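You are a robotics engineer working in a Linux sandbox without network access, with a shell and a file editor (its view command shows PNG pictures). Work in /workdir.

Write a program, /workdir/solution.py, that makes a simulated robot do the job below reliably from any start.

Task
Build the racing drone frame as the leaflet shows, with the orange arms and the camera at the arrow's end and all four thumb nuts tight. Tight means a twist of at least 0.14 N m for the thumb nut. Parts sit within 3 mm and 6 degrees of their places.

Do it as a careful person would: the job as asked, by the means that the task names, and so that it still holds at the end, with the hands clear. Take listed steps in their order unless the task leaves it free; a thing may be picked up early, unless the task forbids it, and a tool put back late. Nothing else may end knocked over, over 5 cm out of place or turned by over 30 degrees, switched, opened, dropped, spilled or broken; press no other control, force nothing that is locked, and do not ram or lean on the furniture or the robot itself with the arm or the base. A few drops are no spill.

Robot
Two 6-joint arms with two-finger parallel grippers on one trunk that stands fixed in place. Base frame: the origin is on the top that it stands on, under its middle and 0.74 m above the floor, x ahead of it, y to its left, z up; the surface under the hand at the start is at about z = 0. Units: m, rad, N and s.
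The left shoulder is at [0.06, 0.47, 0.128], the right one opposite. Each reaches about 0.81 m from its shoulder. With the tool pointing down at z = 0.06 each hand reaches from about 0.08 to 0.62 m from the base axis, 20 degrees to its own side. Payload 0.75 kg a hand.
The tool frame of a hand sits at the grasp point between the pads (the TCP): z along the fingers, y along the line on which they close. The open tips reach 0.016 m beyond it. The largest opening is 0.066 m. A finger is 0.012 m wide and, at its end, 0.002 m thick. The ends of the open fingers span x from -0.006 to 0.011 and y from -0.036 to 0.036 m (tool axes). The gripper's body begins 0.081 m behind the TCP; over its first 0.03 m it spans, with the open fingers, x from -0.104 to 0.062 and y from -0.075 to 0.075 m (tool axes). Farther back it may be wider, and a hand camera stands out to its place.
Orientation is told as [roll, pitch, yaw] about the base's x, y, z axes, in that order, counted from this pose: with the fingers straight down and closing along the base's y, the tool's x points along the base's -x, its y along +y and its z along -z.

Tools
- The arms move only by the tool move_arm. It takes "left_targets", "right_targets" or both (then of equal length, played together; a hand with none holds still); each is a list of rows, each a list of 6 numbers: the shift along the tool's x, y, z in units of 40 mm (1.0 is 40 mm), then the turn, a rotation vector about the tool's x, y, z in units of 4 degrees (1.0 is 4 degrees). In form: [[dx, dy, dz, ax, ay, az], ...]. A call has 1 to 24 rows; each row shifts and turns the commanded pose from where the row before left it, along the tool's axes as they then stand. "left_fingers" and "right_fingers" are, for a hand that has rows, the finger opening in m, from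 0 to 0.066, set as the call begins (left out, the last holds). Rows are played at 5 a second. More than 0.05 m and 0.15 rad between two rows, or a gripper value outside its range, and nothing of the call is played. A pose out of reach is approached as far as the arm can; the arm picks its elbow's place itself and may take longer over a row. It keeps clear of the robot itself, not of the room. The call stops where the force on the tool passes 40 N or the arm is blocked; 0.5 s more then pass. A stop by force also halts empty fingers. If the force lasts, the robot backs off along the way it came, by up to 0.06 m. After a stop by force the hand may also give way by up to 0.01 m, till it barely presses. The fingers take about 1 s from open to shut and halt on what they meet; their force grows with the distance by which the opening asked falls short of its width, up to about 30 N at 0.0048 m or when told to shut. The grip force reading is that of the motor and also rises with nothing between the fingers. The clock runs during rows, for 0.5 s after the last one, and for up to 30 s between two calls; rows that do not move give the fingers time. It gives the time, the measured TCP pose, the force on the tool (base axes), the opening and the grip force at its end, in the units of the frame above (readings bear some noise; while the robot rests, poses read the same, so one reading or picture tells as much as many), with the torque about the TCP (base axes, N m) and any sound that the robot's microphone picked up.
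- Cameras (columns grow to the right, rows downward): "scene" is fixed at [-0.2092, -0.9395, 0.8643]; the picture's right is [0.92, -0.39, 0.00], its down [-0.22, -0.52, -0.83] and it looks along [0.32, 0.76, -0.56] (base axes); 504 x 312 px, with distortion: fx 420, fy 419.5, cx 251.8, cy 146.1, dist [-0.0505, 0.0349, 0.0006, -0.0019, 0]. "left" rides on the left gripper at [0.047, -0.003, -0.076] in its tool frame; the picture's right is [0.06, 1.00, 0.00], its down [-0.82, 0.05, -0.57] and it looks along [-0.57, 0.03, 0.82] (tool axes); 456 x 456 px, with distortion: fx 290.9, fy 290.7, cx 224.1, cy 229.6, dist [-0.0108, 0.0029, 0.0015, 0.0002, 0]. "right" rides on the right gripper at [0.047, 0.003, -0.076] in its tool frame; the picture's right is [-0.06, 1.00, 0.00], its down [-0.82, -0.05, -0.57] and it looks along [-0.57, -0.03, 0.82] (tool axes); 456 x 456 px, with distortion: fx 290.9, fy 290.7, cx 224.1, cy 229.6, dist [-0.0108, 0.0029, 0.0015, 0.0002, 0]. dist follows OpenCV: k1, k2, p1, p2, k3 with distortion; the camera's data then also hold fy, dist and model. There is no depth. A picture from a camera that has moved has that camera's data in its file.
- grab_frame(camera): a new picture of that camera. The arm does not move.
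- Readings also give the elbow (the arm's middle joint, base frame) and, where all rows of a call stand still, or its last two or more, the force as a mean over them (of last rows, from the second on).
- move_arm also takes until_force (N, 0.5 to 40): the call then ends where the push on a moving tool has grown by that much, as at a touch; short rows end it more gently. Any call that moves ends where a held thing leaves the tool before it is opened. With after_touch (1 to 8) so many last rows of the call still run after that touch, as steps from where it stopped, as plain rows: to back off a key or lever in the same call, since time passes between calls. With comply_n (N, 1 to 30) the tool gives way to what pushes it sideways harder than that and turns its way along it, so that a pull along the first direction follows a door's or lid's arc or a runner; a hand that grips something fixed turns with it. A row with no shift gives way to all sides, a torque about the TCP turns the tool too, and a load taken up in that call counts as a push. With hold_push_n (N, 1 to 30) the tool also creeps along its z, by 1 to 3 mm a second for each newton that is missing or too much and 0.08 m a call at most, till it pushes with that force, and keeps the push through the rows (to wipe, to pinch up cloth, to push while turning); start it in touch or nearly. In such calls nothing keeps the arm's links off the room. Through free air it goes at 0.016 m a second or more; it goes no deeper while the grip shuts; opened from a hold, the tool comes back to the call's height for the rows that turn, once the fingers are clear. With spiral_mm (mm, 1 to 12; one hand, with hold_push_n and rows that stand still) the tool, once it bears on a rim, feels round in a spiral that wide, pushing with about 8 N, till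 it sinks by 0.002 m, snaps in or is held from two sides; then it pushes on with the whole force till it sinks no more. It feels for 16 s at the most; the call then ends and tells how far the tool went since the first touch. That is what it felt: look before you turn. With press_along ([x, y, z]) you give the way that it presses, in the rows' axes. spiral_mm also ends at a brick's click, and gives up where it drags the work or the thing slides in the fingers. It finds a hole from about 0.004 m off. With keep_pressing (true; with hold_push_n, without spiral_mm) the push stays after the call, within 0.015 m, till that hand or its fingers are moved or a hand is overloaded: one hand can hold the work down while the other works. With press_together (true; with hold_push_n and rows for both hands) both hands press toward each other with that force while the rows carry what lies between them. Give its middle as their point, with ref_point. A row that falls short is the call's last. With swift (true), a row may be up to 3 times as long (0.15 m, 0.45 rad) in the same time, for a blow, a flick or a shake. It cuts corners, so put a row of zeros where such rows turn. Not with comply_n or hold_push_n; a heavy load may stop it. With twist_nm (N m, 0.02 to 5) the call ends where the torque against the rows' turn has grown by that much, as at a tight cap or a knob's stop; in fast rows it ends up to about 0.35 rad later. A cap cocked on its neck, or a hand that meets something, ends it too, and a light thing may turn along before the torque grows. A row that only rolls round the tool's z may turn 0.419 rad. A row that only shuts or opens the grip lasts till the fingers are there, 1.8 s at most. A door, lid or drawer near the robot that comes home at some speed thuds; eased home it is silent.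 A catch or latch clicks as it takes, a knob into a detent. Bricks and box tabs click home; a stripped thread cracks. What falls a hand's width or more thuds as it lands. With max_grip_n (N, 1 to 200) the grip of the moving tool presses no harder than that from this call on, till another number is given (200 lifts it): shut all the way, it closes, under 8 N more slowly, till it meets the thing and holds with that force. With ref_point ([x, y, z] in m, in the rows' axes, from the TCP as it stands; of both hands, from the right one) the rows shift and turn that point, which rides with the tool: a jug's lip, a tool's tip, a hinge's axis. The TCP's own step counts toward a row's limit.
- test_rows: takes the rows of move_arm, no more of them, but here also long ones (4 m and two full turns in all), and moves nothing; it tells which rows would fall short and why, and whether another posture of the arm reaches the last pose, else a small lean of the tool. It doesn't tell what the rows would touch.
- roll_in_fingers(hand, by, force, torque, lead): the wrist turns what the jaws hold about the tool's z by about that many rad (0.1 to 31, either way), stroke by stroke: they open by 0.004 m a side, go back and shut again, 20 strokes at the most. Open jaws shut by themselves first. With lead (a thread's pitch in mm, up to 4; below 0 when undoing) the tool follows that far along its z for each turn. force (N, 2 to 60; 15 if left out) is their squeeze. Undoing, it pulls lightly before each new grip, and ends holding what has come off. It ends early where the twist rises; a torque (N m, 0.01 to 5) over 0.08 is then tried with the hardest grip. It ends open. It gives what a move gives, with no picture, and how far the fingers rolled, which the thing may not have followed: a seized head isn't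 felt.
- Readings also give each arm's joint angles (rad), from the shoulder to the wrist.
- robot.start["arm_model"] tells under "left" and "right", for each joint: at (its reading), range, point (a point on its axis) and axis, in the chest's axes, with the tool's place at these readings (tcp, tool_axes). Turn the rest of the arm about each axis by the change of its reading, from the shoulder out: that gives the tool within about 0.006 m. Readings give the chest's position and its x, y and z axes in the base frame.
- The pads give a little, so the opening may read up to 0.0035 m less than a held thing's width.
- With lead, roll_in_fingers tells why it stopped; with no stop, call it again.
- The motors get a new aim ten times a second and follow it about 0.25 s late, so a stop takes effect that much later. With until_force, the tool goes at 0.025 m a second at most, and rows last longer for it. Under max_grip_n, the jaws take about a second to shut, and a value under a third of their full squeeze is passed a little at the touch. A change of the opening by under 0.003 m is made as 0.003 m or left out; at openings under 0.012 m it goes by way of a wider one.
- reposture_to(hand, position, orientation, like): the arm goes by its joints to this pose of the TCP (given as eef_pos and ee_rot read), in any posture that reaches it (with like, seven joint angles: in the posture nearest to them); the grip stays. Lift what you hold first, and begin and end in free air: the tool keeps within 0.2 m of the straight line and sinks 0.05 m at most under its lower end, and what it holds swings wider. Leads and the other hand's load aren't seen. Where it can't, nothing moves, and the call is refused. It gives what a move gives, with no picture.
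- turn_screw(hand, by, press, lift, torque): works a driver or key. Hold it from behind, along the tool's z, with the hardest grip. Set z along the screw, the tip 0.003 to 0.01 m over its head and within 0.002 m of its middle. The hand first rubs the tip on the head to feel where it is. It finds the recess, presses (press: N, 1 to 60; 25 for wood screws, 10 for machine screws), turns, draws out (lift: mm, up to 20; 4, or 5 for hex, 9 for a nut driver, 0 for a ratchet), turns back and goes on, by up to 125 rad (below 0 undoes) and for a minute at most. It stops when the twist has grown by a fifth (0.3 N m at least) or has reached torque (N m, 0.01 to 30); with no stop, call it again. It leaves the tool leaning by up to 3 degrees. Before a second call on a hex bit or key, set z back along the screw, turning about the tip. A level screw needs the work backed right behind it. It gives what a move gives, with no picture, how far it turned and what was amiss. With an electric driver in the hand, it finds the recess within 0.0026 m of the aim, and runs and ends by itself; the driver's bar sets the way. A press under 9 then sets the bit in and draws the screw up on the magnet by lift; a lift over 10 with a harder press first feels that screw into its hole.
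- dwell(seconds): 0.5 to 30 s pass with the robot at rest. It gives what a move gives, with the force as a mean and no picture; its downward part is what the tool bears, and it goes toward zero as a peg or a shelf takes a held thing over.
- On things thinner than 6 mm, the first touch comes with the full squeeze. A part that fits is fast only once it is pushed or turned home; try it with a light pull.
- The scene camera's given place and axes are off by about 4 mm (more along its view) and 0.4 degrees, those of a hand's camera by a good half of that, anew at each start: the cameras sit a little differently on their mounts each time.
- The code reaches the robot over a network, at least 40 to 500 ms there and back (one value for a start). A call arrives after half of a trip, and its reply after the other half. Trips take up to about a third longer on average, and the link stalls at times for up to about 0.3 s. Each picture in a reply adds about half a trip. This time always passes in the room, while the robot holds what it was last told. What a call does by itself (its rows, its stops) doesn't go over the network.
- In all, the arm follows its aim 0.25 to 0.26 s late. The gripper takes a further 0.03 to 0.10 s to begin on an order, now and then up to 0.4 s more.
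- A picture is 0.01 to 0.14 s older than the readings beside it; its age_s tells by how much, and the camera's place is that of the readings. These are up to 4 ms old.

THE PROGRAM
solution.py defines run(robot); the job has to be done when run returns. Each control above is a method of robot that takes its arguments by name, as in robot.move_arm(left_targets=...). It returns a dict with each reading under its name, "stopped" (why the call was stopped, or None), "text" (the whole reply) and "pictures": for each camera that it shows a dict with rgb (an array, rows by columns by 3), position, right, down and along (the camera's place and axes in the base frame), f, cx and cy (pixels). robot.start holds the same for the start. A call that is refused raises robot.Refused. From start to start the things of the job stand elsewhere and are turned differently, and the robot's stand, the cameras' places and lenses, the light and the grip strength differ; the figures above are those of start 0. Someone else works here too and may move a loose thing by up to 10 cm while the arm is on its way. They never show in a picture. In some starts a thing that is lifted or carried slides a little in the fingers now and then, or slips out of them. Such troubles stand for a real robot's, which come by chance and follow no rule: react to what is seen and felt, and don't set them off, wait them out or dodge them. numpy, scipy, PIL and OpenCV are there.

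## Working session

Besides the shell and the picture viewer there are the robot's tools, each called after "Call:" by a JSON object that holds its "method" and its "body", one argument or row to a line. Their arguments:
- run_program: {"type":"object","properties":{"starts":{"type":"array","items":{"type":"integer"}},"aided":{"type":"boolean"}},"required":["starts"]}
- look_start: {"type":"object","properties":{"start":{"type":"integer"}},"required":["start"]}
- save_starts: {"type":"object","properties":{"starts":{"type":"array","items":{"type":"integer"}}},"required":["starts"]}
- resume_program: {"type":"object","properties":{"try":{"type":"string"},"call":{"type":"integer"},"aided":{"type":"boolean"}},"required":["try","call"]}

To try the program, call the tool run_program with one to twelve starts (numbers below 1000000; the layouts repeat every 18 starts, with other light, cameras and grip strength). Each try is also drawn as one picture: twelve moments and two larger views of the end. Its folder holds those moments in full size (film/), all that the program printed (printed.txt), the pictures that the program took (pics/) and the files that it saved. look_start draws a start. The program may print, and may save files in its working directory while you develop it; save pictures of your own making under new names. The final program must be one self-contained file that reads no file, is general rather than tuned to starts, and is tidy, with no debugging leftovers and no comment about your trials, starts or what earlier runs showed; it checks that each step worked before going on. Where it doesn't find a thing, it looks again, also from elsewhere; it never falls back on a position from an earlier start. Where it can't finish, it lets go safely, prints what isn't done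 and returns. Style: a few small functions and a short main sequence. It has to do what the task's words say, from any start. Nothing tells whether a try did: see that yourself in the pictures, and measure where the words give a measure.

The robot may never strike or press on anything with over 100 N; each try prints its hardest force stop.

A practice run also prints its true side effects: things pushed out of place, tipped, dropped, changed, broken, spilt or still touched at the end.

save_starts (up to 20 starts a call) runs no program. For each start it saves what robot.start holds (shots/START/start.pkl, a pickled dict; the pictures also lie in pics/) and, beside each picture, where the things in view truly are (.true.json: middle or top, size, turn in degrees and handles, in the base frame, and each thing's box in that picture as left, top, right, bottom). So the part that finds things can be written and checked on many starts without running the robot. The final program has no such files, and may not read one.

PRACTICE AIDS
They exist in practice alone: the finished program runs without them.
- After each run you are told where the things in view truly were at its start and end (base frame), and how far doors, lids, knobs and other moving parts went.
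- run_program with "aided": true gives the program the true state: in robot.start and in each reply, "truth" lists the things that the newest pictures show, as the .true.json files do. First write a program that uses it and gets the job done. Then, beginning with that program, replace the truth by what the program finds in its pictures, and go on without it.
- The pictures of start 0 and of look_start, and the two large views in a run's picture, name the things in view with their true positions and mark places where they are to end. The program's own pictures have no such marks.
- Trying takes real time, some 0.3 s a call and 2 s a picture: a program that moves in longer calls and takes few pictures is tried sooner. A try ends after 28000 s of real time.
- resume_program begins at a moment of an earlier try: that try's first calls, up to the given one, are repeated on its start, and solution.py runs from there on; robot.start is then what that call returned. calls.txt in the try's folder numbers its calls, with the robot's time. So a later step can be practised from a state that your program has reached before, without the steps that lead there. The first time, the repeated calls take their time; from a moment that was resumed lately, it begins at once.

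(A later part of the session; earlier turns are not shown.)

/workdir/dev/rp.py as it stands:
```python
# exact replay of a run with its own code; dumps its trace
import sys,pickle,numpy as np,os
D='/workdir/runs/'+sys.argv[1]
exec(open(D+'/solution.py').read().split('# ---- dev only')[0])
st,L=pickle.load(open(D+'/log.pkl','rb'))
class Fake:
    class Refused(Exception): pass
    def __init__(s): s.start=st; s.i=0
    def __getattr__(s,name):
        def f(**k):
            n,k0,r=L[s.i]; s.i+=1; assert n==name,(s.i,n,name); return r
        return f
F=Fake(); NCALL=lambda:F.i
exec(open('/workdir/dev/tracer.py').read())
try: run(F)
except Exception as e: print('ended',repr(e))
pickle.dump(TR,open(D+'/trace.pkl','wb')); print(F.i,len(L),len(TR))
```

```bash
cd /workdir; cat src/h_plan.py src/i_moves.py
```

```text
# ---------------------------------------------------------------------------------- plans

Plan = namedtuple('Plan', 'part hand alias grasp goal')
CLEARANCE = 11  # how much wider than a part the fingers open
NEARBY = 110  # things this near a part may be in the gripper's way


def by_distance(bench, T):
    """The hands, the one with the nearer shoulder first."""
    return sorted(bench.hands, key=lambda hand: distance(T, pose(*hand.shoulder)))


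def mounting_hands(bench, kind):
    """The hands that have to reach all seats of a kind."""
    return bench.hands[:1] if kind.endswith('arm') else bench.hands


def room_for(bench, part, width):
    return Room(bench.heights(part), width + CLEARANCE)


def goal_cost(room, hand, goal, tool, impossible=np.inf):
    """How awkward it is for a hand to set a part down at a goal, coming from over the bolt tips."""
    raised = pose(z=BOLT_TIP + 15 - goal[2, 3]) @ goal @ tool
    return room.cost(hand, goal @ tool, impossible) + 20 * max(0.3 - hand.slack(raised), 0)


def best_plan(bench, part, grasps, goals):
    """The cheapest way to carry a part to one of the goals. Both they and the plan come with their cost."""
    plans = []
    for held in grasps:
        room = room_for(bench, part, held.width)
        for hand in bench.hands:
            taking, alias = cheapest((room.cost(hand, part.pose() @ alias @ held.tool), alias)
                                     for alias in HANDLING[part.kind].aliases)
            if taking < np.inf:
                leaving, goal = cheapest(goals, lambda goal: goal_cost(room, hand, goal, held.tool))
                lean = norm((part.pose() @ alias @ held.tool)[:2, 2])
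                effort = distance(part.pose(), pose(*hand.shoulder)) / 200 + 4 * lean
                plans.append((taking + leaving + effort, Plan(part, hand, alias, held, goal)))
    return cheapest(plans)


def seat_choices(kind, seat):
    """The turns at which a part may go on its seat, as (cost, pose) pairs."""
    if kind in ROUND:
        return [(abs(yaw), seat @ pose(rz=yaw)) for yaw in (0, -0.4, 0.4)]
    return [(0, seat @ alias) for alias in HANDLING[kind].aliases]


def motor_grips(yaws, leans):
    """Tool poses on an arm that are astride its motor, as (cost, pose) pairs. The first yaw and lean are best."""
    return [(abs(yaw - yaws[0]) + abs(lean - leans[0]), grasp(27, MOTOR, 0, 12, yaw, lean).tool)
            for yaw in yaws for lean in leans]


UPRIGHT_ON_MOTOR = motor_grips((pi, pi - 0.4, pi + 0.4), (0, 0.3, -0.3))


def site_cost(bench, site, room):
    """How awkward it is to build the frame there."""
    cost = 0
    for kind, seat in STEPS[:5] + STEPS[-4:]:
        for hand in mounting_hands(bench, kind):
            cost += min(extra + goal_cost(room, hand, choice, held.tool, 20)
                        for extra, choice in seat_choices(kind, site @ seat) for held in HANDLING[kind].grasps)
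    for _, seat in STEPS[:4]:
        cost += min(extra + room.cost(hand, site @ seat @ tool, 20) for extra, tool in UPRIGHT_ON_MOTOR for hand in bench.hands)
    return cost


def choose_site(bench):
    """Where to build: in reach of both hands, with as little as can be in the way."""
    fixed, plate = bench.heights(*bench.parts), bench.frame.pose()
    areas = [footprint(part.shape, part.pose()) for part in bench.loose()]
    sites = [pose(x, y) @ turn for x in range(200, 281, 20) for y in range(-30, 31, 15) for turn in turns(24)]
    options = []
    for site in [plate] * lies_flat(bench.frame) + sites:
        taken = footprint(FINISHED, site, 18)
        chores = sum((taken & area).any() for area in areas) + (site is not plate) + 10 * fixed[taken].any()
        options.append((2 * chores + norm(twist(inv(plate) @ site)[3:]) / 4, site))
    room = Room(fixed, 30)
    return cheapest(options, lambda site: site_cost(bench, site, room))[1]


def lies_flat(part):
    """Whether a part stands upright on the table itself."""
    return bool(abs(part.pose()[2, 3]) < 2.5 and part.pose()[2, 2] > 0.998)


def parking_places(bench, part, avoided=()):
    """Free places, beside the site and far from the avoided parts, that are handy for mounting, as (cost, pose) pairs."""
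    handling, free = HANDLING[part.kind], bench.bare & (bench.heights(part) == 0) & ~footprint(FINISHED, bench.site)
    for other in avoided:
        free &= ~footprint(other.shape, other.pose(), NEARBY)
    gaps = CELL * cv2.distanceTransform(free.astype(np.uint8), cv2.DIST_L2, 3)
    room, places = room_for(bench, part, handling.grasps[0].width), []
    lies = [turn @ rest for turn in turns(8) for rest in handling.rests[:1 if lies_flat(part) else None]]
    for x, y in np.mgrid[120:446:25, -450:451:25].reshape(2, -1).T:
        for place in (pose(x, y) @ lie for lie in lies):
            column, row = cells(apply(place, part.shape.edges[::5, :3])).T
            gap = gaps[row, column].min()
            if gap > 15:
                handy = min(room.cost(hand, place @ held.tool, 10)
                            for hand in mounting_hands(bench, part.kind) for held in handling.grasps)
                way = distance(place, part.pose()) + distance(place, bench.site)
                places.append((handy + way / 200 + max(45 - gap, 0) / 12 + 2 * (~bench.mat[row, column]).mean()
                               + 3 * (1 - place[2, 2]), place))
    return places


# ---------------------------------------------------------------------------------- moves

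def aloft(hand, tool, height):
    """A pose over this one at that height or more, drawn in to where the arm reaches."""
    T = tool.copy()
    T[2, 3] = max(T[2, 3], height)
    wrist = T[:3, 3] - WRIST_TO_TCP * T[:3, 2] - hand.shoulder
    T[:2, 3] -= wrist[:2] * max(1 - np.sqrt(594 ** 2 - wrist[2] ** 2) / norm(wrist[:2]), 0)
    return T


def travel(bench, hand, goal, opening=None):
    """Goes up, across by the lowest clear route, and down to the goal."""
    heights, routes = bench.heights(), []
    room = Room(heights + 15 * (heights > 0), OPEN, *(apply(p.local, p.shape.edges[::8, :3]) for p in bench.held(hand)))
    for height in (90, 130, 190):
        start, end = aloft(hand, hand.pose(), height), aloft(hand, goal, height)
        lane = [aloft(hand, pose(np.clip(T[0, 3], 200, 360) - T[0, 3]) @ T, height) for T in (start, end)]
        routes += [(height / 50, [start, end]), (height / 50 + 1, [start, *lane, end])]

    def risk(route):
        return sum(room.cost(hand, T, 30) for a, b in zip(route, route[1:]) for T in leg(hand.shoulder, a, b)) / 3
    hand.go(*cheapest(routes, risk)[1], aloft(hand, goal, 0), opening=opening)


def rest(bench, *hands):
    """Sends hands up to their own sides."""
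    for hand in hands:
        goal = pose(260, hand.shoulder[1], 250) @ DOWN
        if norm((hand.pose() - goal)[:3, 3]) > 60:
            travel(bench, hand, goal)


def make_way(bench, hand):
    rest(bench, *(other for other in bench.hands if other is not hand))


def grips(hand, part):
    """Whether the opening fits the part."""
    return -4 < hand.opening - part.width < 2


def take_hold(bench, plan):
    """Looks at the part from two heights and grips it."""
    part, hand = plan.part, plan.hand
    part.local, part.width, part.turned = part.local @ plan.alias, plan.grasp.width, 0

    def before(gap):
        return part.pose() @ plan.grasp.tool @ pose(z=-gap)
    make_way(bench, hand)
    travel(bench, hand, before(70), OPEN)
    bench.belief.loosen(part, ON_TABLE)
    bench.watch(hand, part)
    first_seen = part.pose()
    hand.go(before(28), opening=part.width + CLEARANCE)
    bench.watch(hand, part)
    if distance(first_seen, part.pose()) > 5:
        raise Setback(f'the {part.kind} is being moved')
    hand.go(before(5))
    if hand.settle(before(0), 0.6) > 4:
        raise Setback(f'the fingers do not get around the {part.kind}')
    hand.grip(0)
    if not grips(hand, part):
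        part.quality = 0
        raise Setback(f'the fingers missed the {part.kind}')


def pick(bench, plan):
    """Lifts a part and sees how it sits in the fingers."""
    part, hand = plan.part, plan.hand
    take_hold(bench, plan)
    local = inv(hand.pose()) @ part.pose()
    local[1, 3] = inv(plan.grasp.tool)[1, 3]
    part.place(hand, local, HELD)
    hand.go(pose(z=25) @ hand.pose())
    bench.watch(hand, part)


def lower(hand, part, goal):
    """Presses the held part lightly down onto its goal."""
    hand.go(pose(z=4) @ goal @ inv(part.local), learn=0.2)
    for push in (2, 4.5, 7):
        if push == 2 or (part.pose() - goal)[2, 3] > 1.3:
            hand.go(pose(z=-push) @ goal @ inv(part.local), learn=0)


def let_go(bench, hand, part, holder, where, sigmas):
    """Opens, draws back and sees that the part has stayed."""
    hand.grip(part.width + CLEARANCE)
    part.place(holder, where, sigmas)
    hand.go(aloft(hand, hand.pose() @ pose(z=-45), 0))
    bench.watch(hand, *filter(None, (holder, part)))


def put(bench, hand, part, goal):
    travel(bench, hand, pose(z=20) @ goal @ inv(part.local))
    bench.watch(hand, part)
    lower(hand, part, goal)
    let_go(bench, hand, part, None, goal, 2 * ON_TABLE)


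def carry(bench, plan):
    pick(bench, plan)
    put(bench, plan.hand, plan.part, plan.goal)


def thread_on(bench, hand, part, seat):
    """Feeds the held part over the bolt tips. Tells whether it went on."""
    tips, is_nut = BOLT_TIP - seat[2, 3], part.kind == 'thumb nut'

    def go(height, **options):
        hand.go(bench.frame.pose() @ pose(z=height) @ seat @ inv(part.local), **options)

    def error():
        step = bench.offset(part, seat)
        return norm(step[:2]) + 30 * abs(step[5]) * (part.kind not in ROUND), step[2]
    go(tips + 14)
    bench.watch(hand, bench.frame, part)
    go(tips + 7)
    go(tips + 3)
    bench.watch(hand, bench.frame, part)
    for _ in range(5):
        if error()[0] > 0.6:
            go(tips + 2.5)
    go(tips - 2, learn=0.3)
    go(tips - 7, learn=0)
    if error()[1] > tips - (1 if is_nut else 5):
        go(tips - 10, learn=0)
    bench.nudge(0.25)
    bench.watch(hand, bench.frame, part)
    return error()[0] < 1.2 and error()[1] < tips if is_nut else error()[0] < 2.5 and error()[1] < tips - 4.5


def press_home(bench, hand, part, seat):
    """Slides the held part down where the bolts guide it, and swivels it a little if it stays on top of a pin."""
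    guided = seat @ pose(*np.clip(bench.offset(part, seat)[:2], -0.5, 0.5))
    for swivel in (0, 0, 0.025, -0.025):
        hand.go(bench.frame.pose() @ pose(z=9) @ guided @ inv(part.local), learn=0.3)
        bench.nudge(0.25)
        bench.watch(hand, bench.frame, part)
        lower(hand, part, bench.frame.pose() @ guided @ pose(rz=swivel))
        bench.nudge(0.25)
        bench.watch(hand, bench.frame, part)
        if bench.offset(part, seat)[2] < (2.2 if part.kind.endswith('arm') else 4):
            return
    raise Setback(f'the {part.kind} does not go down to its seat')


def mount(bench, plan):
    """Brings the held part onto its seat and lets go of it there."""
    part, hand, frame = plan.part, plan.hand, bench.frame
    seat, is_nut = inv(frame.pose()) @ plan.goal, part.kind == 'thumb nut'
    clear = pose(z=BOLT_TIP - seat[2, 3] + 30) @ plan.goal @ inv(part.local)
    room = room_for(bench, part, part.width)
    travel(bench, hand, clear @ min(HANDLING[part.kind].peeks, key=lambda peek: room.cost(hand, clear @ peek)))
    bench.belief.loosen(part, HELD / 3)
    bench.watch(hand, frame, part)
    if not any(thread_on(bench, hand, part, seat) for _ in range(4)):
        raise Setback(f'the {part.kind} does not go over the bolts')
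    if not is_nut:
        press_home(bench, hand, part, seat)
    let_go(bench, hand, part, frame, seat @ pose(z=NUT_RISE * is_nut), HELD)
```

```bash
cd /workdir; cat src/d_hand.py src/e_steps.py src/f_map.py src/k_main.py
```

```text
DEAD_BAND = np.array([0.003, 0.017, 0.008, 0.003, 0.004, 0.004])
OPEN = 66


def leg(shoulder, start, goal):
    """Tool poses along a straight line, with the wrist rolling evenly between its end stops."""
    first, last = inverse(shoulder, start), inverse(shoulder, goal)
    count = int(norm(goal[:3, 3] - start[:3, 3]) / 45) + 1
    while True:
        poses = [start]
        for share in np.arange(1, count + 1) / count:
            joints = first + share * (last - first)
            T = forward(shoulder, joints)[0]
            T[:3, 3] = start[:3, 3] + share * (goal[:3, 3] - start[:3, 3])
            poses.append(T @ pose(rz=joints[5] - inverse(shoulder, T)[5]))
        turn = max(norm(twist(inv(a) @ b)[3:]) for a, b in zip(poses, poses[1:]))
        if turn < 0.145:
            return poses[1:]
        count = int(count * turn / 0.14) + 1


class Hand(Arm):
    """Moves an arm to true poses, making up for its joints' offsets, sag and friction."""

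    def __init__(self, robot, belief, side):
        super().__init__(belief, side, robot.start)
        self.robot = robot
        self.aim, self.lag = self.read_pose(robot.start), np.zeros(6)

    def joints_for(self, tool):
        return inverse(self.shoulder, tool) - self.offset - self.drift

    def slack(self, tool):
        """How far, in rad, a pose keeps the joints from their ends, and the elbow and wrist from stretching."""
        joints = self.joints_for(tool)
        return min(*(joints - self.limits[:, 0]), *(self.limits[:, 1] - joints), joints[2] - 0.45, joints[4] - 0.1)

    def forearm(self, tool):
        """Where the elbow and the wrist are at a tool pose."""
        waist, lean = self.joints_for(tool)[:2]
        elbow = pose(*self.shoulder, rz=waist) @ pose(ry=lean) @ LINKS[1]
        return elbow[:3, 3], tool[:3, 3] - WRIST_TO_TCP * tool[:3, 2]

    def play(self, poses, opening=None, **options):
        """Sends the aim through these poses. Gives the reason if it was stopped on the way."""
        steps = [twist(inv(a) @ b) for a, b in zip([self.aim] + poses, poses)]
        rows = (steps / np.repeat([40, np.radians(4)], 3)).tolist()
        if opening is not None:
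            options[self.side + '_fingers'] = min(opening, OPEN) / 1000
        for first in range(0, len(rows), 24):
            reply = self.robot.move_arm(**{self.side + '_targets': rows[first:first + 24]}, **options)
            self.take(reply)
            if reply['stopped']:
                self.aim = self.read_pose(reply)
                return reply['stopped']
        self.aim = poses[-1]
        return None

    def go(self, *tools, opening=None, learn=0.6):
        """Moves along straight legs. The share `learn` of the last miss is taken for lag."""
        poses, before = [self.aim], self.joints
        for tool in tools:
            joints = self.joints_for(tool)
            command = joints + self.lag + DEAD_BAND * np.tanh((joints - before) / 0.002)
            command = np.clip(command, *(self.limits + (0.01, -0.01)).T)
            poses += leg(self.shoulder, poses[-1], forward(self.shoulder, command)[0])
            before = joints
        stopped = self.play(poses[1:], opening)
        if stopped:
            raise Setback(stopped)
        self.lag = np.clip(self.lag + learn * np.clip(joints - self.joints, -0.03, 0.03), -0.05, 0.05)

    def settle(self, goal, tolerance):
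        """Goes to a pose, and again while the joints stick short of it. Gives the distance left."""
        for _ in range(4):
            self.go(goal)
            miss = (inv(goal) @ self.pose())[:3, 3]
            if norm(miss[:2]) < tolerance and abs(miss[2]) < 2 * tolerance:
                break
        return norm(miss)

    def roll(self, angle, pitch=0, **options):
        """Turns the tool about its axis. On a thread, the robot moves the aim along the pitch by itself."""
        angles = np.linspace(0, angle, int(abs(angle) / 0.41) + 2)[1:]
        if not self.play([self.aim @ pose(rz=a) for a in angles], **options):
            self.aim = self.aim @ pose(z=pitch * angle / (2 * pi))

    def grip(self, opening):
        self.play([self.aim], opening)

    def view(self):
        picture = self.robot.grab_frame(camera=self.side)['pictures'][self.side]
        return View(picture, [(f, inv(self.mount)) for f in fingers(self.opening)])


# ---------------------------------------------------------------------------------- the job

def leaflet_steps():
    """Each part's kind and its seat on the bottom plate, in the leaflet's order."""
    def on_bolts(z):
        return [pose(x, y, z, rz=np.arctan2(y, x)) for x, y in BOLTS]
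    return [*zip(['orange arm'] * 2 + ['white arm'] * 2, on_bolts(4)), ('camera deck', pose(z=13)),
            *(('spacer', seat) for seat in on_bolts(16)), ('top plate', pose(z=40)),
            *(('thumb nut', seat) for seat in on_bolts(43))]


def turns(count):
    return [pose(rz=2 * pi * k / count) for k in range(count)]


Grasp = namedtuple('Grasp', 'tool width')


def grasp(width, x, y, tips, yaw=0, lean=0):
    """A tool pose on a part, with the fingertips at the given height, and the part's width there."""
    return Grasp(pose(x, y, tips + 3, rz=yaw) @ pose(ry=lean) @ pose(z=13) @ DOWN, width)


def leaning(width, x, tips, yaws, leans):
    return [grasp(width, x, 0, tips, yaw, sign * lean) for yaw in yaws for lean in leans for sign in (1, -1)]


STEPS = leaflet_steps()
FINISHED = Shape(bottom_plate() + [s for kind, seat in STEPS for s in placed(SHAPES[kind].solids, seat)])
ROUND = 'spacer', 'thumb nut'

# Per kind: the grasps to mount it with, further ones to shift or right it with, the turns that leave it looking
# the same, the ways it can lie on the table (upright first), and the tool shifts that show the frame past it.
Handling = namedtuple('Handling', 'grasps other_grasps aliases rests peeks')
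PLATE_PEEKS = [pose(30, 65), pose(30, -65)]
ARM_HANDLING = Handling(
    [grasp(13.2, 29, 0, 1.5)],
    [grasp(13.2, 32, 0, 1.5, pi), *(grasp(27, MOTOR, 0, 14, k * pi / 4) for k in range(8)),
     *leaning(27, MOTOR, 16, (pi / 2, -pi / 2), (0.95, 1.65))],
    turns(1), [pose(z=1, ry=-0.038), *(pose(z=10.3, ry=-0.07) @ pose(rx=roll) for roll in (1.66, -1.66))], [pose(40)])
HANDLING = {
    'bottom plate': Handling([grasp(5, x, y, 24, np.arctan2(y, x) + k * pi / 2) for x, y in BOLTS for k in (1, -1)],
                             [], turns(1), turns(1), []),
    'orange arm': ARM_HANDLING, 'white arm': ARM_HANDLING,
    'camera deck': Handling([grasp(30, 0, 0, 7, yaw) for yaw in (0, pi)], leaning(30, 0, 9, (0, pi), [0.2]),
                            turns(1), turns(1), PLATE_PEEKS),
    'top plate': Handling([grasp(22, 0, 0, 5.5)], leaning(22, 0, 6, [0], [0.2]), turns(4), turns(1), PLATE_PEEKS),
    'spacer': Handling([grasp(12, 0, 0, 11)], leaning(12, 0, 10, [0], (0.35, 0.9, pi / 2)),
                       turns(16) + [pose(z=24, rx=pi) @ turn for turn in turns(16)],
                       [pose(), pose(-12, 0, 6, ry=pi / 2)], turns(1)),
    'thumb nut': Handling([grasp(19.4, 0, 0, 4.5)], leaning(19.4, 0, 4.5, [0], (0.35, 0.9, pi / 2, pi - 0.7, pi)),
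                          turns(16), [pose(), pose(-7, 0, 9.7, ry=pi / 2), pose(z=13, ry=pi)], turns(1))}


# ---------------------------------------------------------------------------------- room to move

CELL, MAP_CORNER, MAP_SIZE = 3, np.array([-150, -690]), (460, 320)
TABLE = np.dstack([*np.meshgrid(*map(np.arange, MAP_SIZE[::-1])), np.zeros(MAP_SIZE)]) * CELL + (*MAP_CORNER, 0)
WHITE_STRIP = 260  # up to this x the table may be white, beyond it lies the mat
ROBOT_PARTS = [(Shape([solid('dark', disc(radius), 0, height)]), pose(x, y))
               for x, y, radius, height in ((0, 0, 45, 900), (60, 470, 60, 200), (60, -470, 60, 200))]


def cells(points):
    """The map's column and row under each point."""
    return np.clip((points[..., :2] - MAP_CORNER) / CELL + 0.5, 0, np.array(MAP_SIZE[::-1]) - 1).astype(np.int32)


def relief(items):
    """A height map of (shape, pose) pairs."""
    heights = np.zeros(MAP_SIZE, np.float32)
    blocks = [apply(T, np.r_[s.low, s.high]) for shape, T in items for s in shape.solids]
    for block in sorted(blocks, key=lambda block: block[:, 2].max()):
        cv2.fillConvexPoly(heights, cv2.convexHull(cells(block)), block[:, 2].max())
    return heights


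def widened(heights, margin):
    size = 2 * round(margin / CELL) + 1
    return cv2.dilate(heights, cv2.getStructuringElement(cv2.MORPH_ELLIPSE, (size, size)))


def footprint(shape, T, margin=0):
    return widened(relief([(shape, T)]), margin) > 0


def patches(mask, rows, columns):
    """Those areas of a mask that are at least so many cells in size."""
    return cv2.morphologyEx(mask.astype(np.uint8), cv2.MORPH_OPEN, np.ones((rows, columns), np.uint8))


def foreign_heights(mat, white):
    """Guesses the heights of what covers the table. A wide band ahead is the foot of a standing leaflet."""
    leaflets = np.maximum.accumulate(patches(~mat & (TABLE[..., 0] > WHITE_STRIP + 60), 41, 3), axis=1)
    slopes = np.minimum(2 * CELL * np.cumsum(leaflets, axis=1), 275)
    return np.maximum(slopes, 30 * patches(~mat & ~white, 3, 3)).astype(np.float32)


def gripper_points(opening):
    """Points on the fingers, the gripper's body and its camera, in the tool frame."""
    rings = np.vstack([np.linspace(f.low, f.high, 14) for f in fingers(opening)])
    body = np.mgrid[-104:70:9j, -75:75:7j, -72:-141:2j].reshape(3, -1).T
    return np.vstack([*rings, *(rings + np.roll(rings, 1, axis=1)) / 2, body])


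class Room:
    """Rates tool poses by how near they come to things and to the ends of the arm's joints."""

    def __init__(self, heights, opening, *loads):
        self.layers = np.stack([widened(heights, margin) for margin in (3, 9, 18)], axis=-1)
        self.points = np.vstack([gripper_points(opening), *loads])

    def outline(self, hand, tool):
        """Points on the gripper, its load and the forearm."""
        return np.r_[apply(tool, self.points), np.linspace(*hand.forearm(tool), 8)]

    def cost(self, hand, tool, impossible=np.inf):
        slack = hand.slack(tool)
        if slack < 0.1:
            return impossible
        points = self.outline(hand, tool)
        column, row = cells(points).T
        hits = (self.layers[row, column] > points[:, 2:]).any(0)
        return impossible if hits[0] else 3 * hits[1] + hits[2] + 5 * max(0.4 - slack, 0) + 20 * abs(tool[2, 1])


def cheapest(options, further_cost=lambda thing: 0):
    """The best of some (cost, thing) pairs. Further costs are worked out only while they can matter."""
    best = np.inf, None
    for cost, thing in sorted(options, key=lambda option: option[0]):
        if cost < best[0]:
            best = min(best, (cost + further_cost(thing), thing), key=lambda option: option[0])
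    return best


# ---------------------------------------------------------------------------------- the steps

LOOKOUTS = (360, 480, -0.5), (380, 270, -1.05), (360, 180, 0), (180, 60, 2.1), (200, 240, 1.05)


def lookout(x, y, yaw, z=250):
    return pose(x, y, z, rz=yaw) @ DOWN @ pose(ry=0.26)


def all_lookouts(bench, turn=0.0):
    """Poses from which each hand looks over its half of the table."""
    return [(hand, lookout(x, side * y, side * (yaw + turn))) for hand, side in zip(bench.hands, (1, -1))
            for x, y, yaw in LOOKOUTS]


def survey(bench):
    for hand, tool in all_lookouts(bench):
        make_way(bench, hand)
        hand.go(tool)
        bench.scan(hand)


def find_lost(bench):
    """Looks for each lost part, first around its last place and then all over the table."""
    while bench.lost():
        part = bench.lost()[0]
        x, y = part.pose()[:2, 3]
        close = [(by_distance(bench, part.pose())[0], lookout(np.clip(x, 170, 380), y, yaw, 190)) for yaw in (0, 1.6, -1.6)]
        wide = sorted(all_lookouts(bench, -0.7) + all_lookouts(bench, 0.7), key=lambda item: distance(item[1], part.pose()))
        for hand, tool in close + wide:
            if not part.quality and Room(bench.heights(), OPEN).cost(hand, aloft(hand, tool, 0)) < 3:
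                make_way(bench, hand)
                travel(bench, hand, tool, OPEN)
                bench.seek(hand)
        if not part.quality:
            raise Trouble(f'the {part.kind} is not to be found')


def free_hands(bench):
    """Sets down what a hand still holds, and draws the hands back."""
    for hand in bench.hands:
        for part in bench.held(hand):
            if hand.opening > part.width / 2:
                room = room_for(bench, part, part.width)
                places = parking_places(bench, part) + [(100, part.pose())]
                put(bench, hand, part, cheapest(places, lambda place: room.cost(hand, place @ inv(part.local), 30))[1])
            else:
                part.holder, part.local, part.quality = None, part.pose(), 0
        if hand.pose()[2, 3] < 100:
            draw_back(hand, hand.opening + CLEARANCE)


def attempt(bench, step, *arguments):
    """Runs a step. After a setback it frees the hands, finds the parts again and starts the step over."""
    for setbacks in range(8):
        try:
            if setbacks:
                free_hands(bench)
            find_lost(bench)
            return step(bench, *arguments)
        except Setback as setback:
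            print(f'Trying again: {setback}.')
    raise Trouble('too many setbacks')


def park(bench, parts):
    """Carries one of these parts to a handy place, or else a neighbour that may be in the fingers' way."""
    neighbours = [other for other in bench.loose() if other not in parts
                  and any(distance(other.pose(), part.pose()) < NEARBY for part in parts)]
    for part in parts + neighbours:
        handling, places = HANDLING[part.kind], parking_places(bench, part, parts * (part in neighbours))
        plan = best_plan(bench, part, handling.grasps + handling.other_grasps, places)[1]
        if plan:
            return carry(bench, plan)
    parts[0].quality = 0
    raise Setback(f'the {parts[0].kind} seems to lie where no hand can take it')


def clear_site(bench, margin):
    """Carries away what lies where the frame is to grow."""
    taken = footprint(FINISHED, bench.site, margin)
    for _ in range(20):
        in_the_way = [part for part in bench.loose() if (taken & footprint(part.shape, part.pose())).any()]
        if not in_the_way:
            return
        park(bench, in_the_way)
    raise Trouble('there is no room for the frame')


def place_plate(bench):
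    """Clears a site that both hands reach well, and moves the bottom plate there."""
    bench.home = bench.site = choose_site(bench)
    clear_site(bench, 15)
    if not np.allclose(bench.site, bench.frame.pose(), atol=0.1):
        plan = best_plan(bench, bench.frame, HANDLING['bottom plate'].grasps, [(0, bench.site)])[1]
        if not plan:
            raise Trouble('the bottom plate lies where no hand can take it')
        carry(bench, plan)


def seated(bench, kind, seat):
    """The loose part of that kind which is seen on the seat, if any. A nut counts once it rests on the bolt."""
    limits = np.array([2.5, 2.5, 4.5 + NUT_RISE * (kind == 'thumb nut'), 0.1, 0.1, 0.2 if kind in ROUND else 0.08])
    for part in bench.loose(kind):
        if any((abs(bench.offset(part, seat @ alias)) < limits).all() for alias in HANDLING[kind].aliases):
            return part
    return None


def plan_mount(bench, kind, seat):
    """Chooses the handiest part of a kind. If none can go straight to the seat, one is shifted first."""
    for _ in range(5):
        goals = seat_choices(kind, bench.frame.pose() @ seat)
        plan = cheapest(best_plan(bench, part, HANDLING[kind].grasps, goals) for part in bench.loose(kind))[1]
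        if plan:
            return plan
        park(bench, bench.loose(kind))
    raise Setback(f'no hand can bring the {kind} to its seat')


def fit_part(bench, kind, seat):
    """Puts a part of this kind on its seat. A nut is also run down its bolt."""
    if not seated(bench, kind, seat):
        bench.site = bench.frame.pose()
        clear_site(bench, 6)
        plan = plan_mount(bench, kind, seat)
        choice = inv(bench.frame.pose()) @ plan.goal
        pick(bench, plan)
        mount(bench, plan._replace(goal=bench.frame.pose() @ choice))
    part = seated(bench, kind, seat)
    if not part:
        raise Setback(f'the {kind} is not down on its seat')
    if not kind.endswith(('arm', 'nut')):
        bench.parts.remove(part)
        bench.frame.shape = Shape(bench.frame.shape.solids + placed(part.shape.solids, seat))
        return
    rise = (NUT_RISE - PITCH * part.turned / (2 * pi)) * (kind == 'thumb nut')
    part.place(bench.frame, seat @ pose(z=rise), (0.25, 0.25, 0.2, 0.004, 0.004, 0.02))
    part.play = ON_BOLT
    if kind == 'thumb nut':
        run_down(bench, part)
    bench.fitted.append(part)


def run(robot):
    bench = Bench(robot)
    to_do = [('place the bottom plate', place_plate)]
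    for kind, seat in STEPS:
        to_do += [(f'fit the {kind}', fit_part, kind, seat)] + [('slide the frame back', slide_home)] * (kind == 'thumb nut')
    to_do += [('tighten the first nut', tighten_first)] + [('tighten the next nut', tighten_next)] * 3
    try:
        survey(bench)
        while to_do:
            attempt(bench, *to_do[0][1:])
            to_do.pop(0)
        rest(bench, *bench.hands)
        print('The frame is built and its four thumb nuts are tight.')
    except (Trouble, Setback, robot.Refused) as trouble:
        print(f'Giving up: {trouble}. Not done: {", ".join(step[0] for step in to_do)}.')
        with suppress(Trouble, Setback, robot.Refused):
            free_hands(bench)
            rest(bench, *bench.hands)
```

```bash
cd /workdir; cat src/g_bench.py; ps aux | grep rp.py | head -3; ls -la runs/024_start125 | head -20
```

```text
# ---------------------------------------------------------------------------------- the bench

MEASURING_ERROR = np.diag(np.square([0.15] * 3 + [0.002] * 3))
SIGHTING_ERROR = np.diag(np.square([2.5, 2.5, 3, 0.015, 0.015, 0.12]))
LYING_FLAT, PROPPED_UP = np.array([60, 60, 0.2, 0.002, 0.002, 0.5]), np.array([60, 60, 4, 0.08, 0.08, 0.5])
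GOOD_MATCH, GOOD_SIGHTING, SURPRISING = 0.45, 0.6, 40
JOLT = 3.5  # by how many times its play a part may slide or be pushed between two looks


class Bench:
    """The hands, the parts, and what the cameras have shown of them and of the table."""

    def __init__(self, robot):
        self.belief = Belief()
        self.hands = [Hand(robot, self.belief, side) for side in ('left', 'right')]
        self.parts = [Part(self.belief, kind, SHAPES[kind]) for kind in ['bottom plate'] + [kind for kind, _ in STEPS]]
        self.frame = self.parts[0]
        self.home = self.site = None  # where the frame is meant to be built, and where it is growing
        self.fitted = []  # the mounted arms and nuts; the other parts have no play and become one with the frame
        self.tight = []  # the corners whose nuts are tight
        self.shots, self.foreign = [], np.zeros(MAP_SIZE, np.float32)
        self.mat = self.bare = np.zeros(MAP_SIZE, bool)
        for hand in self.hands:
            own = Part(self.belief, 'fingers', Shape(fingers(hand.opening)))
            own.holder = hand
            self.measure(hand, View(robot.start['pictures'][hand.side], []), own)

    def known(self):
        return [part for part in self.parts if part.quality and (self.frame.quality or part.holder is not self.frame)]

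    def loose(self, kind=None):
        """The known parts that are still to be mounted."""
        return [part for part in self.known() if part not in (self.frame, *self.fitted) and kind in (None, part.kind)]

    def lost(self):
        return [part for part in self.parts if not part.quality]

    def held(self, hand):
        return [part for part in self.parts if part.holder is hand]

    def nudge(self, share):
        """Allows for a touch of the frame."""
        for part in self.frame, *self.fitted:
            self.belief.loosen(part, share * part.play)

    def offset(self, part, seat):
        """The twist from a seat on the frame to a part."""
        return twist(inv(self.frame.pose() @ seat) @ part.pose())

    def heights(self, *ignored):
        """A height map of all that stands on the table."""
        standing = [(part.shape, part.pose()) for part in self.known()
                    if part not in ignored and part.holder not in self.hands]
        return np.maximum(self.foreign, relief(standing + ROBOT_PARTS))

    def around(self, hand, part, T):
        """The other known parts near a pose, as (shape, pose in the hand's camera)."""
        return [(other.shape, inv(hand.camera()) @ other.pose()) for other in self.known()
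                if other is not part and distance(other.pose(), T) < 200]

    def in_sight(self, hand, view, reach):
        """The known parts within reach of a hand's camera, those with the longest visible outline first."""
        def length(part):
            others = self.around(hand, part, part.pose())
            return outline(view, part.shape, part.seen_from(hand)[0], others, hand.camera()[2, :3]).weights.sum()
        parts = [part for part in self.known() if norm((part.pose() - hand.camera())[:3, 3]) < reach]
        return sorted(parts, key=length, reverse=True)

    def absorb(self, hand, part, found):
        """Corrects the belief by a fit. One that surprises it shows that the part has moved."""
        Z, rows = part.seen_from(hand)
        soften = inv(np.eye(6) + found.information @ MEASURING_ERROR)
        information = soften @ found.information
        pull = soften @ found.pull + information @ twist(inv(Z) @ found.pose)
        for mover in part.movers():
            scatter = information + information @ self.belief.spread(rows) @ information + 1e-6 * np.eye(6)
            if pull @ inv(scatter) @ pull > SURPRISING and part.quality:
                self.belief.loosen(mover, JOLT * mover.play)
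        self.belief.update(rows, information, pull)

    def measure(self, hand, view, part, insist=False):
        """Fits a part where it is believed, or with `insist` also around there. Gives the match, or None if hidden."""
        Z, rows = part.seen_from(hand)
        spread, others, up = self.belief.spread(rows), self.around(hand, part, part.pose()), hand.camera()[2, :3]
        found = fit(view, part.shape, Z, spread, others, up)
        if found and insist and found.match < 0.8:
            moved = JOLT * np.hstack([rows[:, mover.at] * mover.play for mover in part.movers()])
            second = fit(view, part.shape, Z, spread + moved @ moved.T, others, up)
            found = second if second and second.match > found.match + 0.08 else found
        if found and found.match > GOOD_MATCH:
            self.absorb(hand, part, found)
        return found and found.match

    def watch(self, hand, *parts):
        """Takes a picture and measures these parts and those near by. One that has gone is a setback."""
        view, best = hand.view(), {}
        for part in dict.fromkeys([*self.in_sight(hand, view, 260), *parts]):
            match = self.measure(hand, view, part, insist=part in parts and best.get(part, 0) < 0.7)
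            if match is not None:
                shown = [part] if part.kind in ROUND else part.movers()  # a nut says nothing of the frame's turn
                best.update({each: max(match, best.get(each, 0)) for each in shown})
        for part in parts:
            if part.quality and best.get(part, 1) < GOOD_MATCH:
                (self.frame if part in self.fitted else part).quality = 0
                raise Setback(f'the {part.kind} is not where it should be')

    def overview(self, hand):
        """Takes a picture from afar and checks the known parts in it. One that fails twice counts as lost."""
        view = hand.view()
        for part in self.in_sight(hand, view, 600):
            match = self.measure(hand, view, part)
            if match is not None and match < 0.3 and part not in self.fitted:
                part.quality = part.quality / 2 if part.quality > GOOD_SIGHTING else 0
        return view, colour_masks(view)

    def covered(self, hand, view, rim, colour=None):
        """The pixels that the known parts cover, or only their pieces of one colour."""
        return view.silhouette([(s, part.seen_from(hand)[0]) for part in self.known()
                                for s in part.shape.solids if colour in (None, s.colour)], rim)

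    def scan(self, hand):
        """Looks for parts that stand upright on the table. A find takes the place of those that were seen worse."""
        view, masks = self.overview(hand)
        camera, finds = hand.camera(), []
        for kind, shape in SHAPES.items():
            for score, T in sightings(view, masks, camera, TABLE, shape, HANDLING[kind].rests[0], 1 if kind in ROUND else 48):
                found = fit(view, shape, inv(camera) @ T, SIGHTING_ERROR, [], camera[2, :3])
                finds += [(score * found.match * (0.7 if abs(T[1, 3]) > 490 else 1), kind, T, found)] if found else []
        for quality, kind, T, found in sorted(finds, key=lambda find: -find[0]):
            alike, area = [part for part in self.parts if part.kind == kind], footprint(SHAPES[kind], camera @ found.pose)
            rivals = [part for part in self.known() if distance(part.pose(), T) < 200
                      and (area & footprint(part.shape, part.pose())).sum() > min(area.sum() / 5, 12)]
            part = min([rival for rival in rivals if rival in alike] or alike, key=lambda part: part.quality)
            if quality > max(GOOD_SIGHTING, *(rival.quality for rival in [part, *rivals])):
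                for rival in rivals:
                    rival.quality = 0
                self.admit(hand, part, quality, T, found, LYING_FLAT)
        self.chart(hand, view, masks)

    def seek(self, hand):
        """Looks for the lost parts among the colours that nothing else explains. They may lie any way, on anything."""
        view, masks = self.overview(hand)
        heights = relief([(part.shape, part.pose()) for part in self.known()])
        seats = [(self.frame.pose() @ seat)[:3, 3] for _, seat in STEPS]
        ground = np.r_[np.dstack([TABLE[..., :2], heights]).reshape(-1, 3), seats]
        for part in self.lost():
            unexplained = {name: mask * (1 - self.covered(hand, view, 7, name)) for name, mask in masks.items()}
            unexplained.update(dark=masks['dark'], steel=masks['steel'], ground=masks['ground'] | self.covered(hand, view, 7))
            find = max(self.candidates(hand, view, unexplained, ground, heights, part), key=lambda find: find[0], default=[0])
            if find[0] > GOOD_SIGHTING + 0.05:
                self.admit(hand, part, *find)
        self.chart(hand, view, masks)

    def candidates(self, hand, view, masks, ground, heights, part):
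        """Fits of a lost part in each way that it can lie, as (quality, pose, fit, how it may stray from that pose)."""
        camera = hand.camera()
        for rest in HANDLING[part.kind].rests:
            count = 1 if part.kind in ROUND and rest[2, 2] ** 2 > 0.5 else 48
            for score, T in sightings(view, masks, camera, ground, part.shape, rest, count):
                sigmas = PROPPED_UP if heights[footprint(part.shape, T)].any() else LYING_FLAT
                error = np.diag(np.square(sigmas * (0, 0, 1, 1, 1, 0)))
                turn = adjoint(pose(0, 0, 0, *-twist(T)[3:]))
                found = fit(view, part.shape, inv(camera) @ T, turn @ (SIGHTING_ERROR + error) @ turn.T,
                            self.around(hand, part, T), camera[2, :3])
                if found:
                    yield score * found.match * (0.7 if abs(T[1, 3]) > 490 else 1), T, found, sigmas

    def admit(self, hand, part, quality, T, found, sigmas):
        part.quality = 0
        part.place(None, T, sigmas)
        self.absorb(hand, part, found)
        part.quality = quality

    def chart(self, hand, view, masks):
        """Adds a picture to the table's map, and draws that anew with what is known by now of the arms' errors."""
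        layers = np.dstack([masks['ground'] | self.covered(hand, view, 17), masks['white']])
        self.shots.append((hand, hand.joints + hand.drift, view, layers))
        seen = np.zeros((*MAP_SIZE, 2), np.uint8)
        for hand, joints, view, layers in self.shots:
            camera = forward(hand.shoulder, joints + hand.offset)[0] @ hand.mount
            seen |= sample(layers, view.pixels(apply(inv(camera), TABLE)), cv2.INTER_NEAREST)
        self.mat, white = patches(seen[..., 0] == 0, 2, 2) == 0, seen[..., 1] > 0
        self.bare = patches(~self.mat & ~(white & (TABLE[..., 0] < WHITE_STRIP)), 2, 2) == 0
        self.foreign = foreign_heights(self.mat, white)
agent     7702  0.0  0.0   4320  2700 ?        S    03:26   0:00 grep rp.py
total 78412
drwxr-xr-x  4 agent agent     4096 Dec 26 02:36 .
drwxr-xr-x 63 agent agent     4096 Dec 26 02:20 ..
-rw-r--r--  1 agent agent     8382 Jan  1  1970 calls.txt
-rw-r--r--  1 agent agent    22997 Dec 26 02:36 events.txt
drwxr-xr-x  2 agent agent     4096 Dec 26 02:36 film
-rw-r--r--  1 agent agent  1391405 Jan  1  1970 film.png
-rw-r--r--  1 agent agent 78747168 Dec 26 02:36 log.pkl
drwxr-xr-x  2 agent agent    12288 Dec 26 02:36 pics
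-rw-r--r--  1 agent agent     1081 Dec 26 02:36 printed.txt
-rw-r--r--  1 agent agent    82074 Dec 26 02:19 solution.py
```

```bash
cd /workdir; cat src/j_nuts.py; cat runs/024_start125/printed.txt
```

```text
# ---------------------------------------------------------------------------------- thumb nuts

NUT_GRASP = HANDLING['thumb nut'].grasps[0]
NUT_SEAT, NUT_RISE, PITCH = 43, 4.4, 0.8  # a nut on the bolt's tip is NUT_RISE over its seat
STROKE, FREE_RUN = 5.3, 36.6  # most of the wrist's range, and how far a nut turns to just short of its seat
TIGHT, SLIPPING = 0.18, 0.25  # N m: what is asked plus the reading's noise, and about where the pads slip
ARM_PLAY = 0.07  # how far a loose arm can swing on its pins
SWEEP = 135  # the radius that a turning gripper needs
Hold = namedtuple('Hold', 'corner hand other motor tool')


def around_nut(hand, nut, roll):
    """The upright tool pose on a nut, with the wrist at this roll angle."""
    tool = pose(*nut.pose()[:3, 3]) @ NUT_GRASP.tool
    return tool @ pose(rz=roll - hand.joints_for(tool)[5])


def grip_nut(bench, hand, nut, roll):
    """Opens, winds the wrist back to this roll angle, centres on the nut and grips it."""
    hand.grip(nut.width + CLEARANCE)
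    hand.roll(roll - hand.joints[5])
    bench.nudge(0.5)
    bench.watch(hand, nut)
    if (hand.pose() - around_nut(hand, nut, roll))[2, 3] > 10:
        hand.go(pose(z=6) @ around_nut(hand, nut, roll))
    hand.settle(around_nut(hand, nut, roll), 0.8)
    hand.grip(0)
    if not grips(hand, nut):
        raise Setback('the fingers missed the thumb nut')


def turn_nut(bench, hand, nut, angle, **options):
    before = hand.joints[5]
    hand.roll(angle, PITCH, **options)
    nut.turned += hand.joints[5] - before
    nut.local[2, 3] = max(nut.local[2, 3] - PITCH * (hand.joints[5] - before) / (2 * pi), NUT_SEAT)
    bench.belief.loosen(nut, HELD * (0.1, 0.1, 0.3, 0.1, 0.1, 0))


def long_stroke(bench, hand, nut, angle):
    """Spins the nut by that angle, or until it resists. A light push down keeps the frame from spinning along."""
    grip_nut(bench, hand, nut, -angle / 2)
    hand.go(pose(z=-2) @ hand.pose(), learn=0)
    turn_nut(bench, hand, nut, angle, twist_nm=0.1)


def firm_stroke(bench, hand, nut, roll, idle):
    """Turns the nut in small steps around that roll angle. Gives the highest torque that two steps agree on."""
    grip_nut(bench, hand, nut, roll - 0.45)
    torques, peak = [], 0
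    while len(torques) < 7 and peak < SLIPPING and grips(hand, nut):
        turn_nut(bench, hand, nut, 0.13)
        torques.append(hand.torque - idle)
        peak = max(peak, sum(torques[-2:]) / 2)
    return peak


def idle_torque(hand):
    """What the wrist's own friction reads as."""
    torques = []
    for _ in range(10):
        hand.roll(0.13)
        torques.append(hand.torque)
    return np.mean(torques)


def draw_back(hand, opening):
    hand.grip(opening)
    hand.go(aloft(hand, hand.pose() @ pose(z=-50), 0))


def run_down(bench, nut):
    """Spins a nut most of the way down its bolt."""
    hand, nut.width = min(bench.hands, key=lambda hand: distance(hand.pose(), nut.pose())), NUT_GRASP.width
    make_way(bench, hand)
    travel(bench, hand, pose(z=35) @ around_nut(hand, nut, -STROKE / 2), nut.width + CLEARANCE)
    for _ in range(10):
        if nut.turned < FREE_RUN - 0.5:
            long_stroke(bench, hand, nut, min(STROKE, FREE_RUN - nut.turned))
    draw_back(hand, nut.width + CLEARANCE)
    bench.nudge(0.5)
    bench.watch(hand, bench.frame, nut)


def slide_home(bench):
    """Turning the nuts walks the frame over the table. This slides it back by the top plate's knob."""
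    frame = bench.frame
    walked = twist(inv(bench.home) @ frame.pose())
    if norm(walked[:2]) < 12 and abs(walked[5]) < 0.14:
        return
    knob = [grasp(22, 0, 0, 46, k * pi / 2) for k in range(4)]
    plan = best_plan(bench, frame, knob, [(0, frame.pose())])[1]
    if plan:
        take_hold(bench, plan)
        plan.hand.go(bench.home @ inv(frame.pose()) @ plan.hand.pose())
        let_go(bench, plan.hand, frame, None, bench.home, 2 * ON_TABLE)


def screw_down(bench, hand, nut, motor):
    """Tightens the nut until two strokes have reached the torque. The pads bear the push from the held motor."""
    x, y = (nut.pose() - motor)[:2, 3]
    across = (hand.joints_for(pose(*nut.pose()[:3, 3], rz=np.arctan2(y, x)) @ DOWN)[5] + pi / 2) % pi - pi / 2
    travel(bench, hand, pose(z=35) @ around_nut(hand, nut, across - 1.3), nut.width + CLEARANCE)
    idle, peaks = idle_torque(hand), []
    while sum(peak > TIGHT for peak in peaks) < 2:
        if len(peaks) > 20:
            raise Setback('the thumb nut does not get tight')
        if len(peaks) > 4 and peaks[-1] < 0.06:
            long_stroke(bench, hand, nut, STROKE)
        peaks.append(firm_stroke(bench, hand, nut, across, idle))


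def swing_of(bench, corner):
    """How far an arm is turned from the middle of its play."""
    return bench.offset(bench.fitted[corner], STEPS[corner][1])[5]


def grip_motor(bench, hand, corner, swing, tool):
    """Closes a hand on an arm's motor where it would be at that swing of the arm."""
    tool, frame = STEPS[corner][1] @ pose(y=9 * swing, rz=swing) @ tool, bench.frame
    make_way(bench, hand)
    travel(bench, hand, frame.pose() @ tool @ pose(z=-65), 50)
    for gap in 38, 8:
        bench.watch(hand, bench.fitted[corner])
        hand.go(frame.pose() @ tool @ pose(z=-gap))
    if hand.settle(frame.pose() @ tool, 0.8) > 5:
        raise Setback('the fingers do not get around the motor')
    hand.grip(0)


def straighten(bench, corner):
    """Swings a loose arm into the middle of its play."""
    arm = bench.fitted[corner]
    room = Room(bench.heights(arm), 50)
    hand, tool = cheapest((extra + room.cost(hand, arm.pose() @ tool, 20) + rank, (hand, tool))
                          for rank, hand in enumerate(by_distance(bench, arm.pose() @ pose(MOTOR)))
                          for extra, tool in UPRIGHT_ON_MOTOR)[1]
    for _ in range(3):
        if abs(swing_of(bench, corner)) > 0.02:
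            grip_motor(bench, hand, corner, -0.005, tool)
            draw_back(hand, 50)
            bench.nudge(1)
            bench.watch(hand, bench.frame, arm)


def holds(bench, corner, motor):
    """The ways in which one hand can turn a nut while the other leans away from it on a motor, with their cost."""
    nut, arm = bench.fitted[4 + corner], bench.fitted[motor]
    x, y = -(pose(-MOTOR) @ inv(arm.pose()) @ nut.pose())[:2, 3]
    room = Room(bench.heights(arm, nut), 50)
    for hand, other in bench.hands, bench.hands[::-1]:
        turning = 10 * max(0.4 - hand.slack(around_nut(hand, nut, 0)), 0) + distance(nut.pose(), pose(*hand.shoulder)) / 100
        for extra, tool in motor_grips(np.arctan2(y, x) + (0, 0.4, -0.4), (0.5, 0.65, 0.8, 0.35)):
            points = room.outline(other, arm.pose() @ tool)
            gap = norm(points[points[:, 2] > 120, :2] - nut.pose()[:2, 3], axis=1).min()
            cost = extra + turning + room.cost(other, arm.pose() @ tool, 20) + max(SWEEP + 15 - gap, 0) / 5
            yield cost, Hold(corner, hand, other, motor, tool)


def tighten(bench, hold, swing):
    """Tightens a nut while the other hand keeps the frame from turning."""
    nut = bench.fitted[4 + hold.corner]
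    grip_motor(bench, hold.other, hold.motor, swing, hold.tool)
    screw_down(bench, hold.hand, nut, bench.fitted[hold.motor].pose() @ pose(MOTOR))
    draw_back(hold.hand, nut.width + CLEARANCE)
    draw_back(hold.other, 50)
    bench.nudge(1)
    bench.belief.loosen(nut, HELD * (0, 0, 2, 0, 0, 0))
    bench.watch(hold.hand, bench.frame, nut)
    if nut.local[2, 3] > NUT_SEAT + 3:
        raise Trouble('a thumb nut jams above its seat')
    bench.tight.append(hold.corner)


def tighten_first(bench):
    """The first nut clamps all arms but the opposite one. So they are set straight, and that one is held at its stop."""
    hold = cheapest(option for corner in range(4) for option in holds(bench, corner, corner ^ 2))[1]
    for corner in {0, 1, 2, 3} - {hold.motor}:
        straighten(bench, corner)
    tighten(bench, hold, ARM_PLAY)


def tighten_next(bench):
    """Tightens a further nut, holding the frame by an arm that is clamped."""
    loose = [bench.tight[0] ^ 2] if len(bench.tight) == 1 else []
    for corner in loose:
        straighten(bench, corner)
    hold = cheapest(option for corner in range(4) for motor in range(4)
                    if corner not in bench.tight and motor not in (corner, *loose)
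                    for option in holds(bench, corner, motor))[1]
    tighten(bench, hold, swing_of(bench, hold.motor))
Trying again: the fingers missed the spacer.
Trying again: the white arm is not where it should be.
Trying again: the spacer is not where it should be.
Trying again: the spacer seems to lie where no hand can take it.
Trying again: stopped in row 1 (left hand): the force on the tool passed its limit at 40 N (the readings are from after the stop); the commanded pose is now the measured one.
Trying again: the spacer seems to lie where no hand can take it.
Trying again: the spacer seems to lie where no hand can take it.
Trying again: the spacer seems to lie where no hand can take it.
Trying again: the spacer seems to lie where no hand can take it.
Trying again: the spacer seems to lie where no hand can take it.
Giving up: too many setbacks. Not done: fit the spacer, fit the top plate, fit the thumb nut, slide the frame back, fit the thumb nut, slide the frame back, fit the thumb nut, slide the frame back, fit the thumb nut, slide the frame back, tighten the first nut, tighten the next nut, tighten the next nut, tighten the next nut.
calls 394 pics 121 real 999 cpu 148
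```

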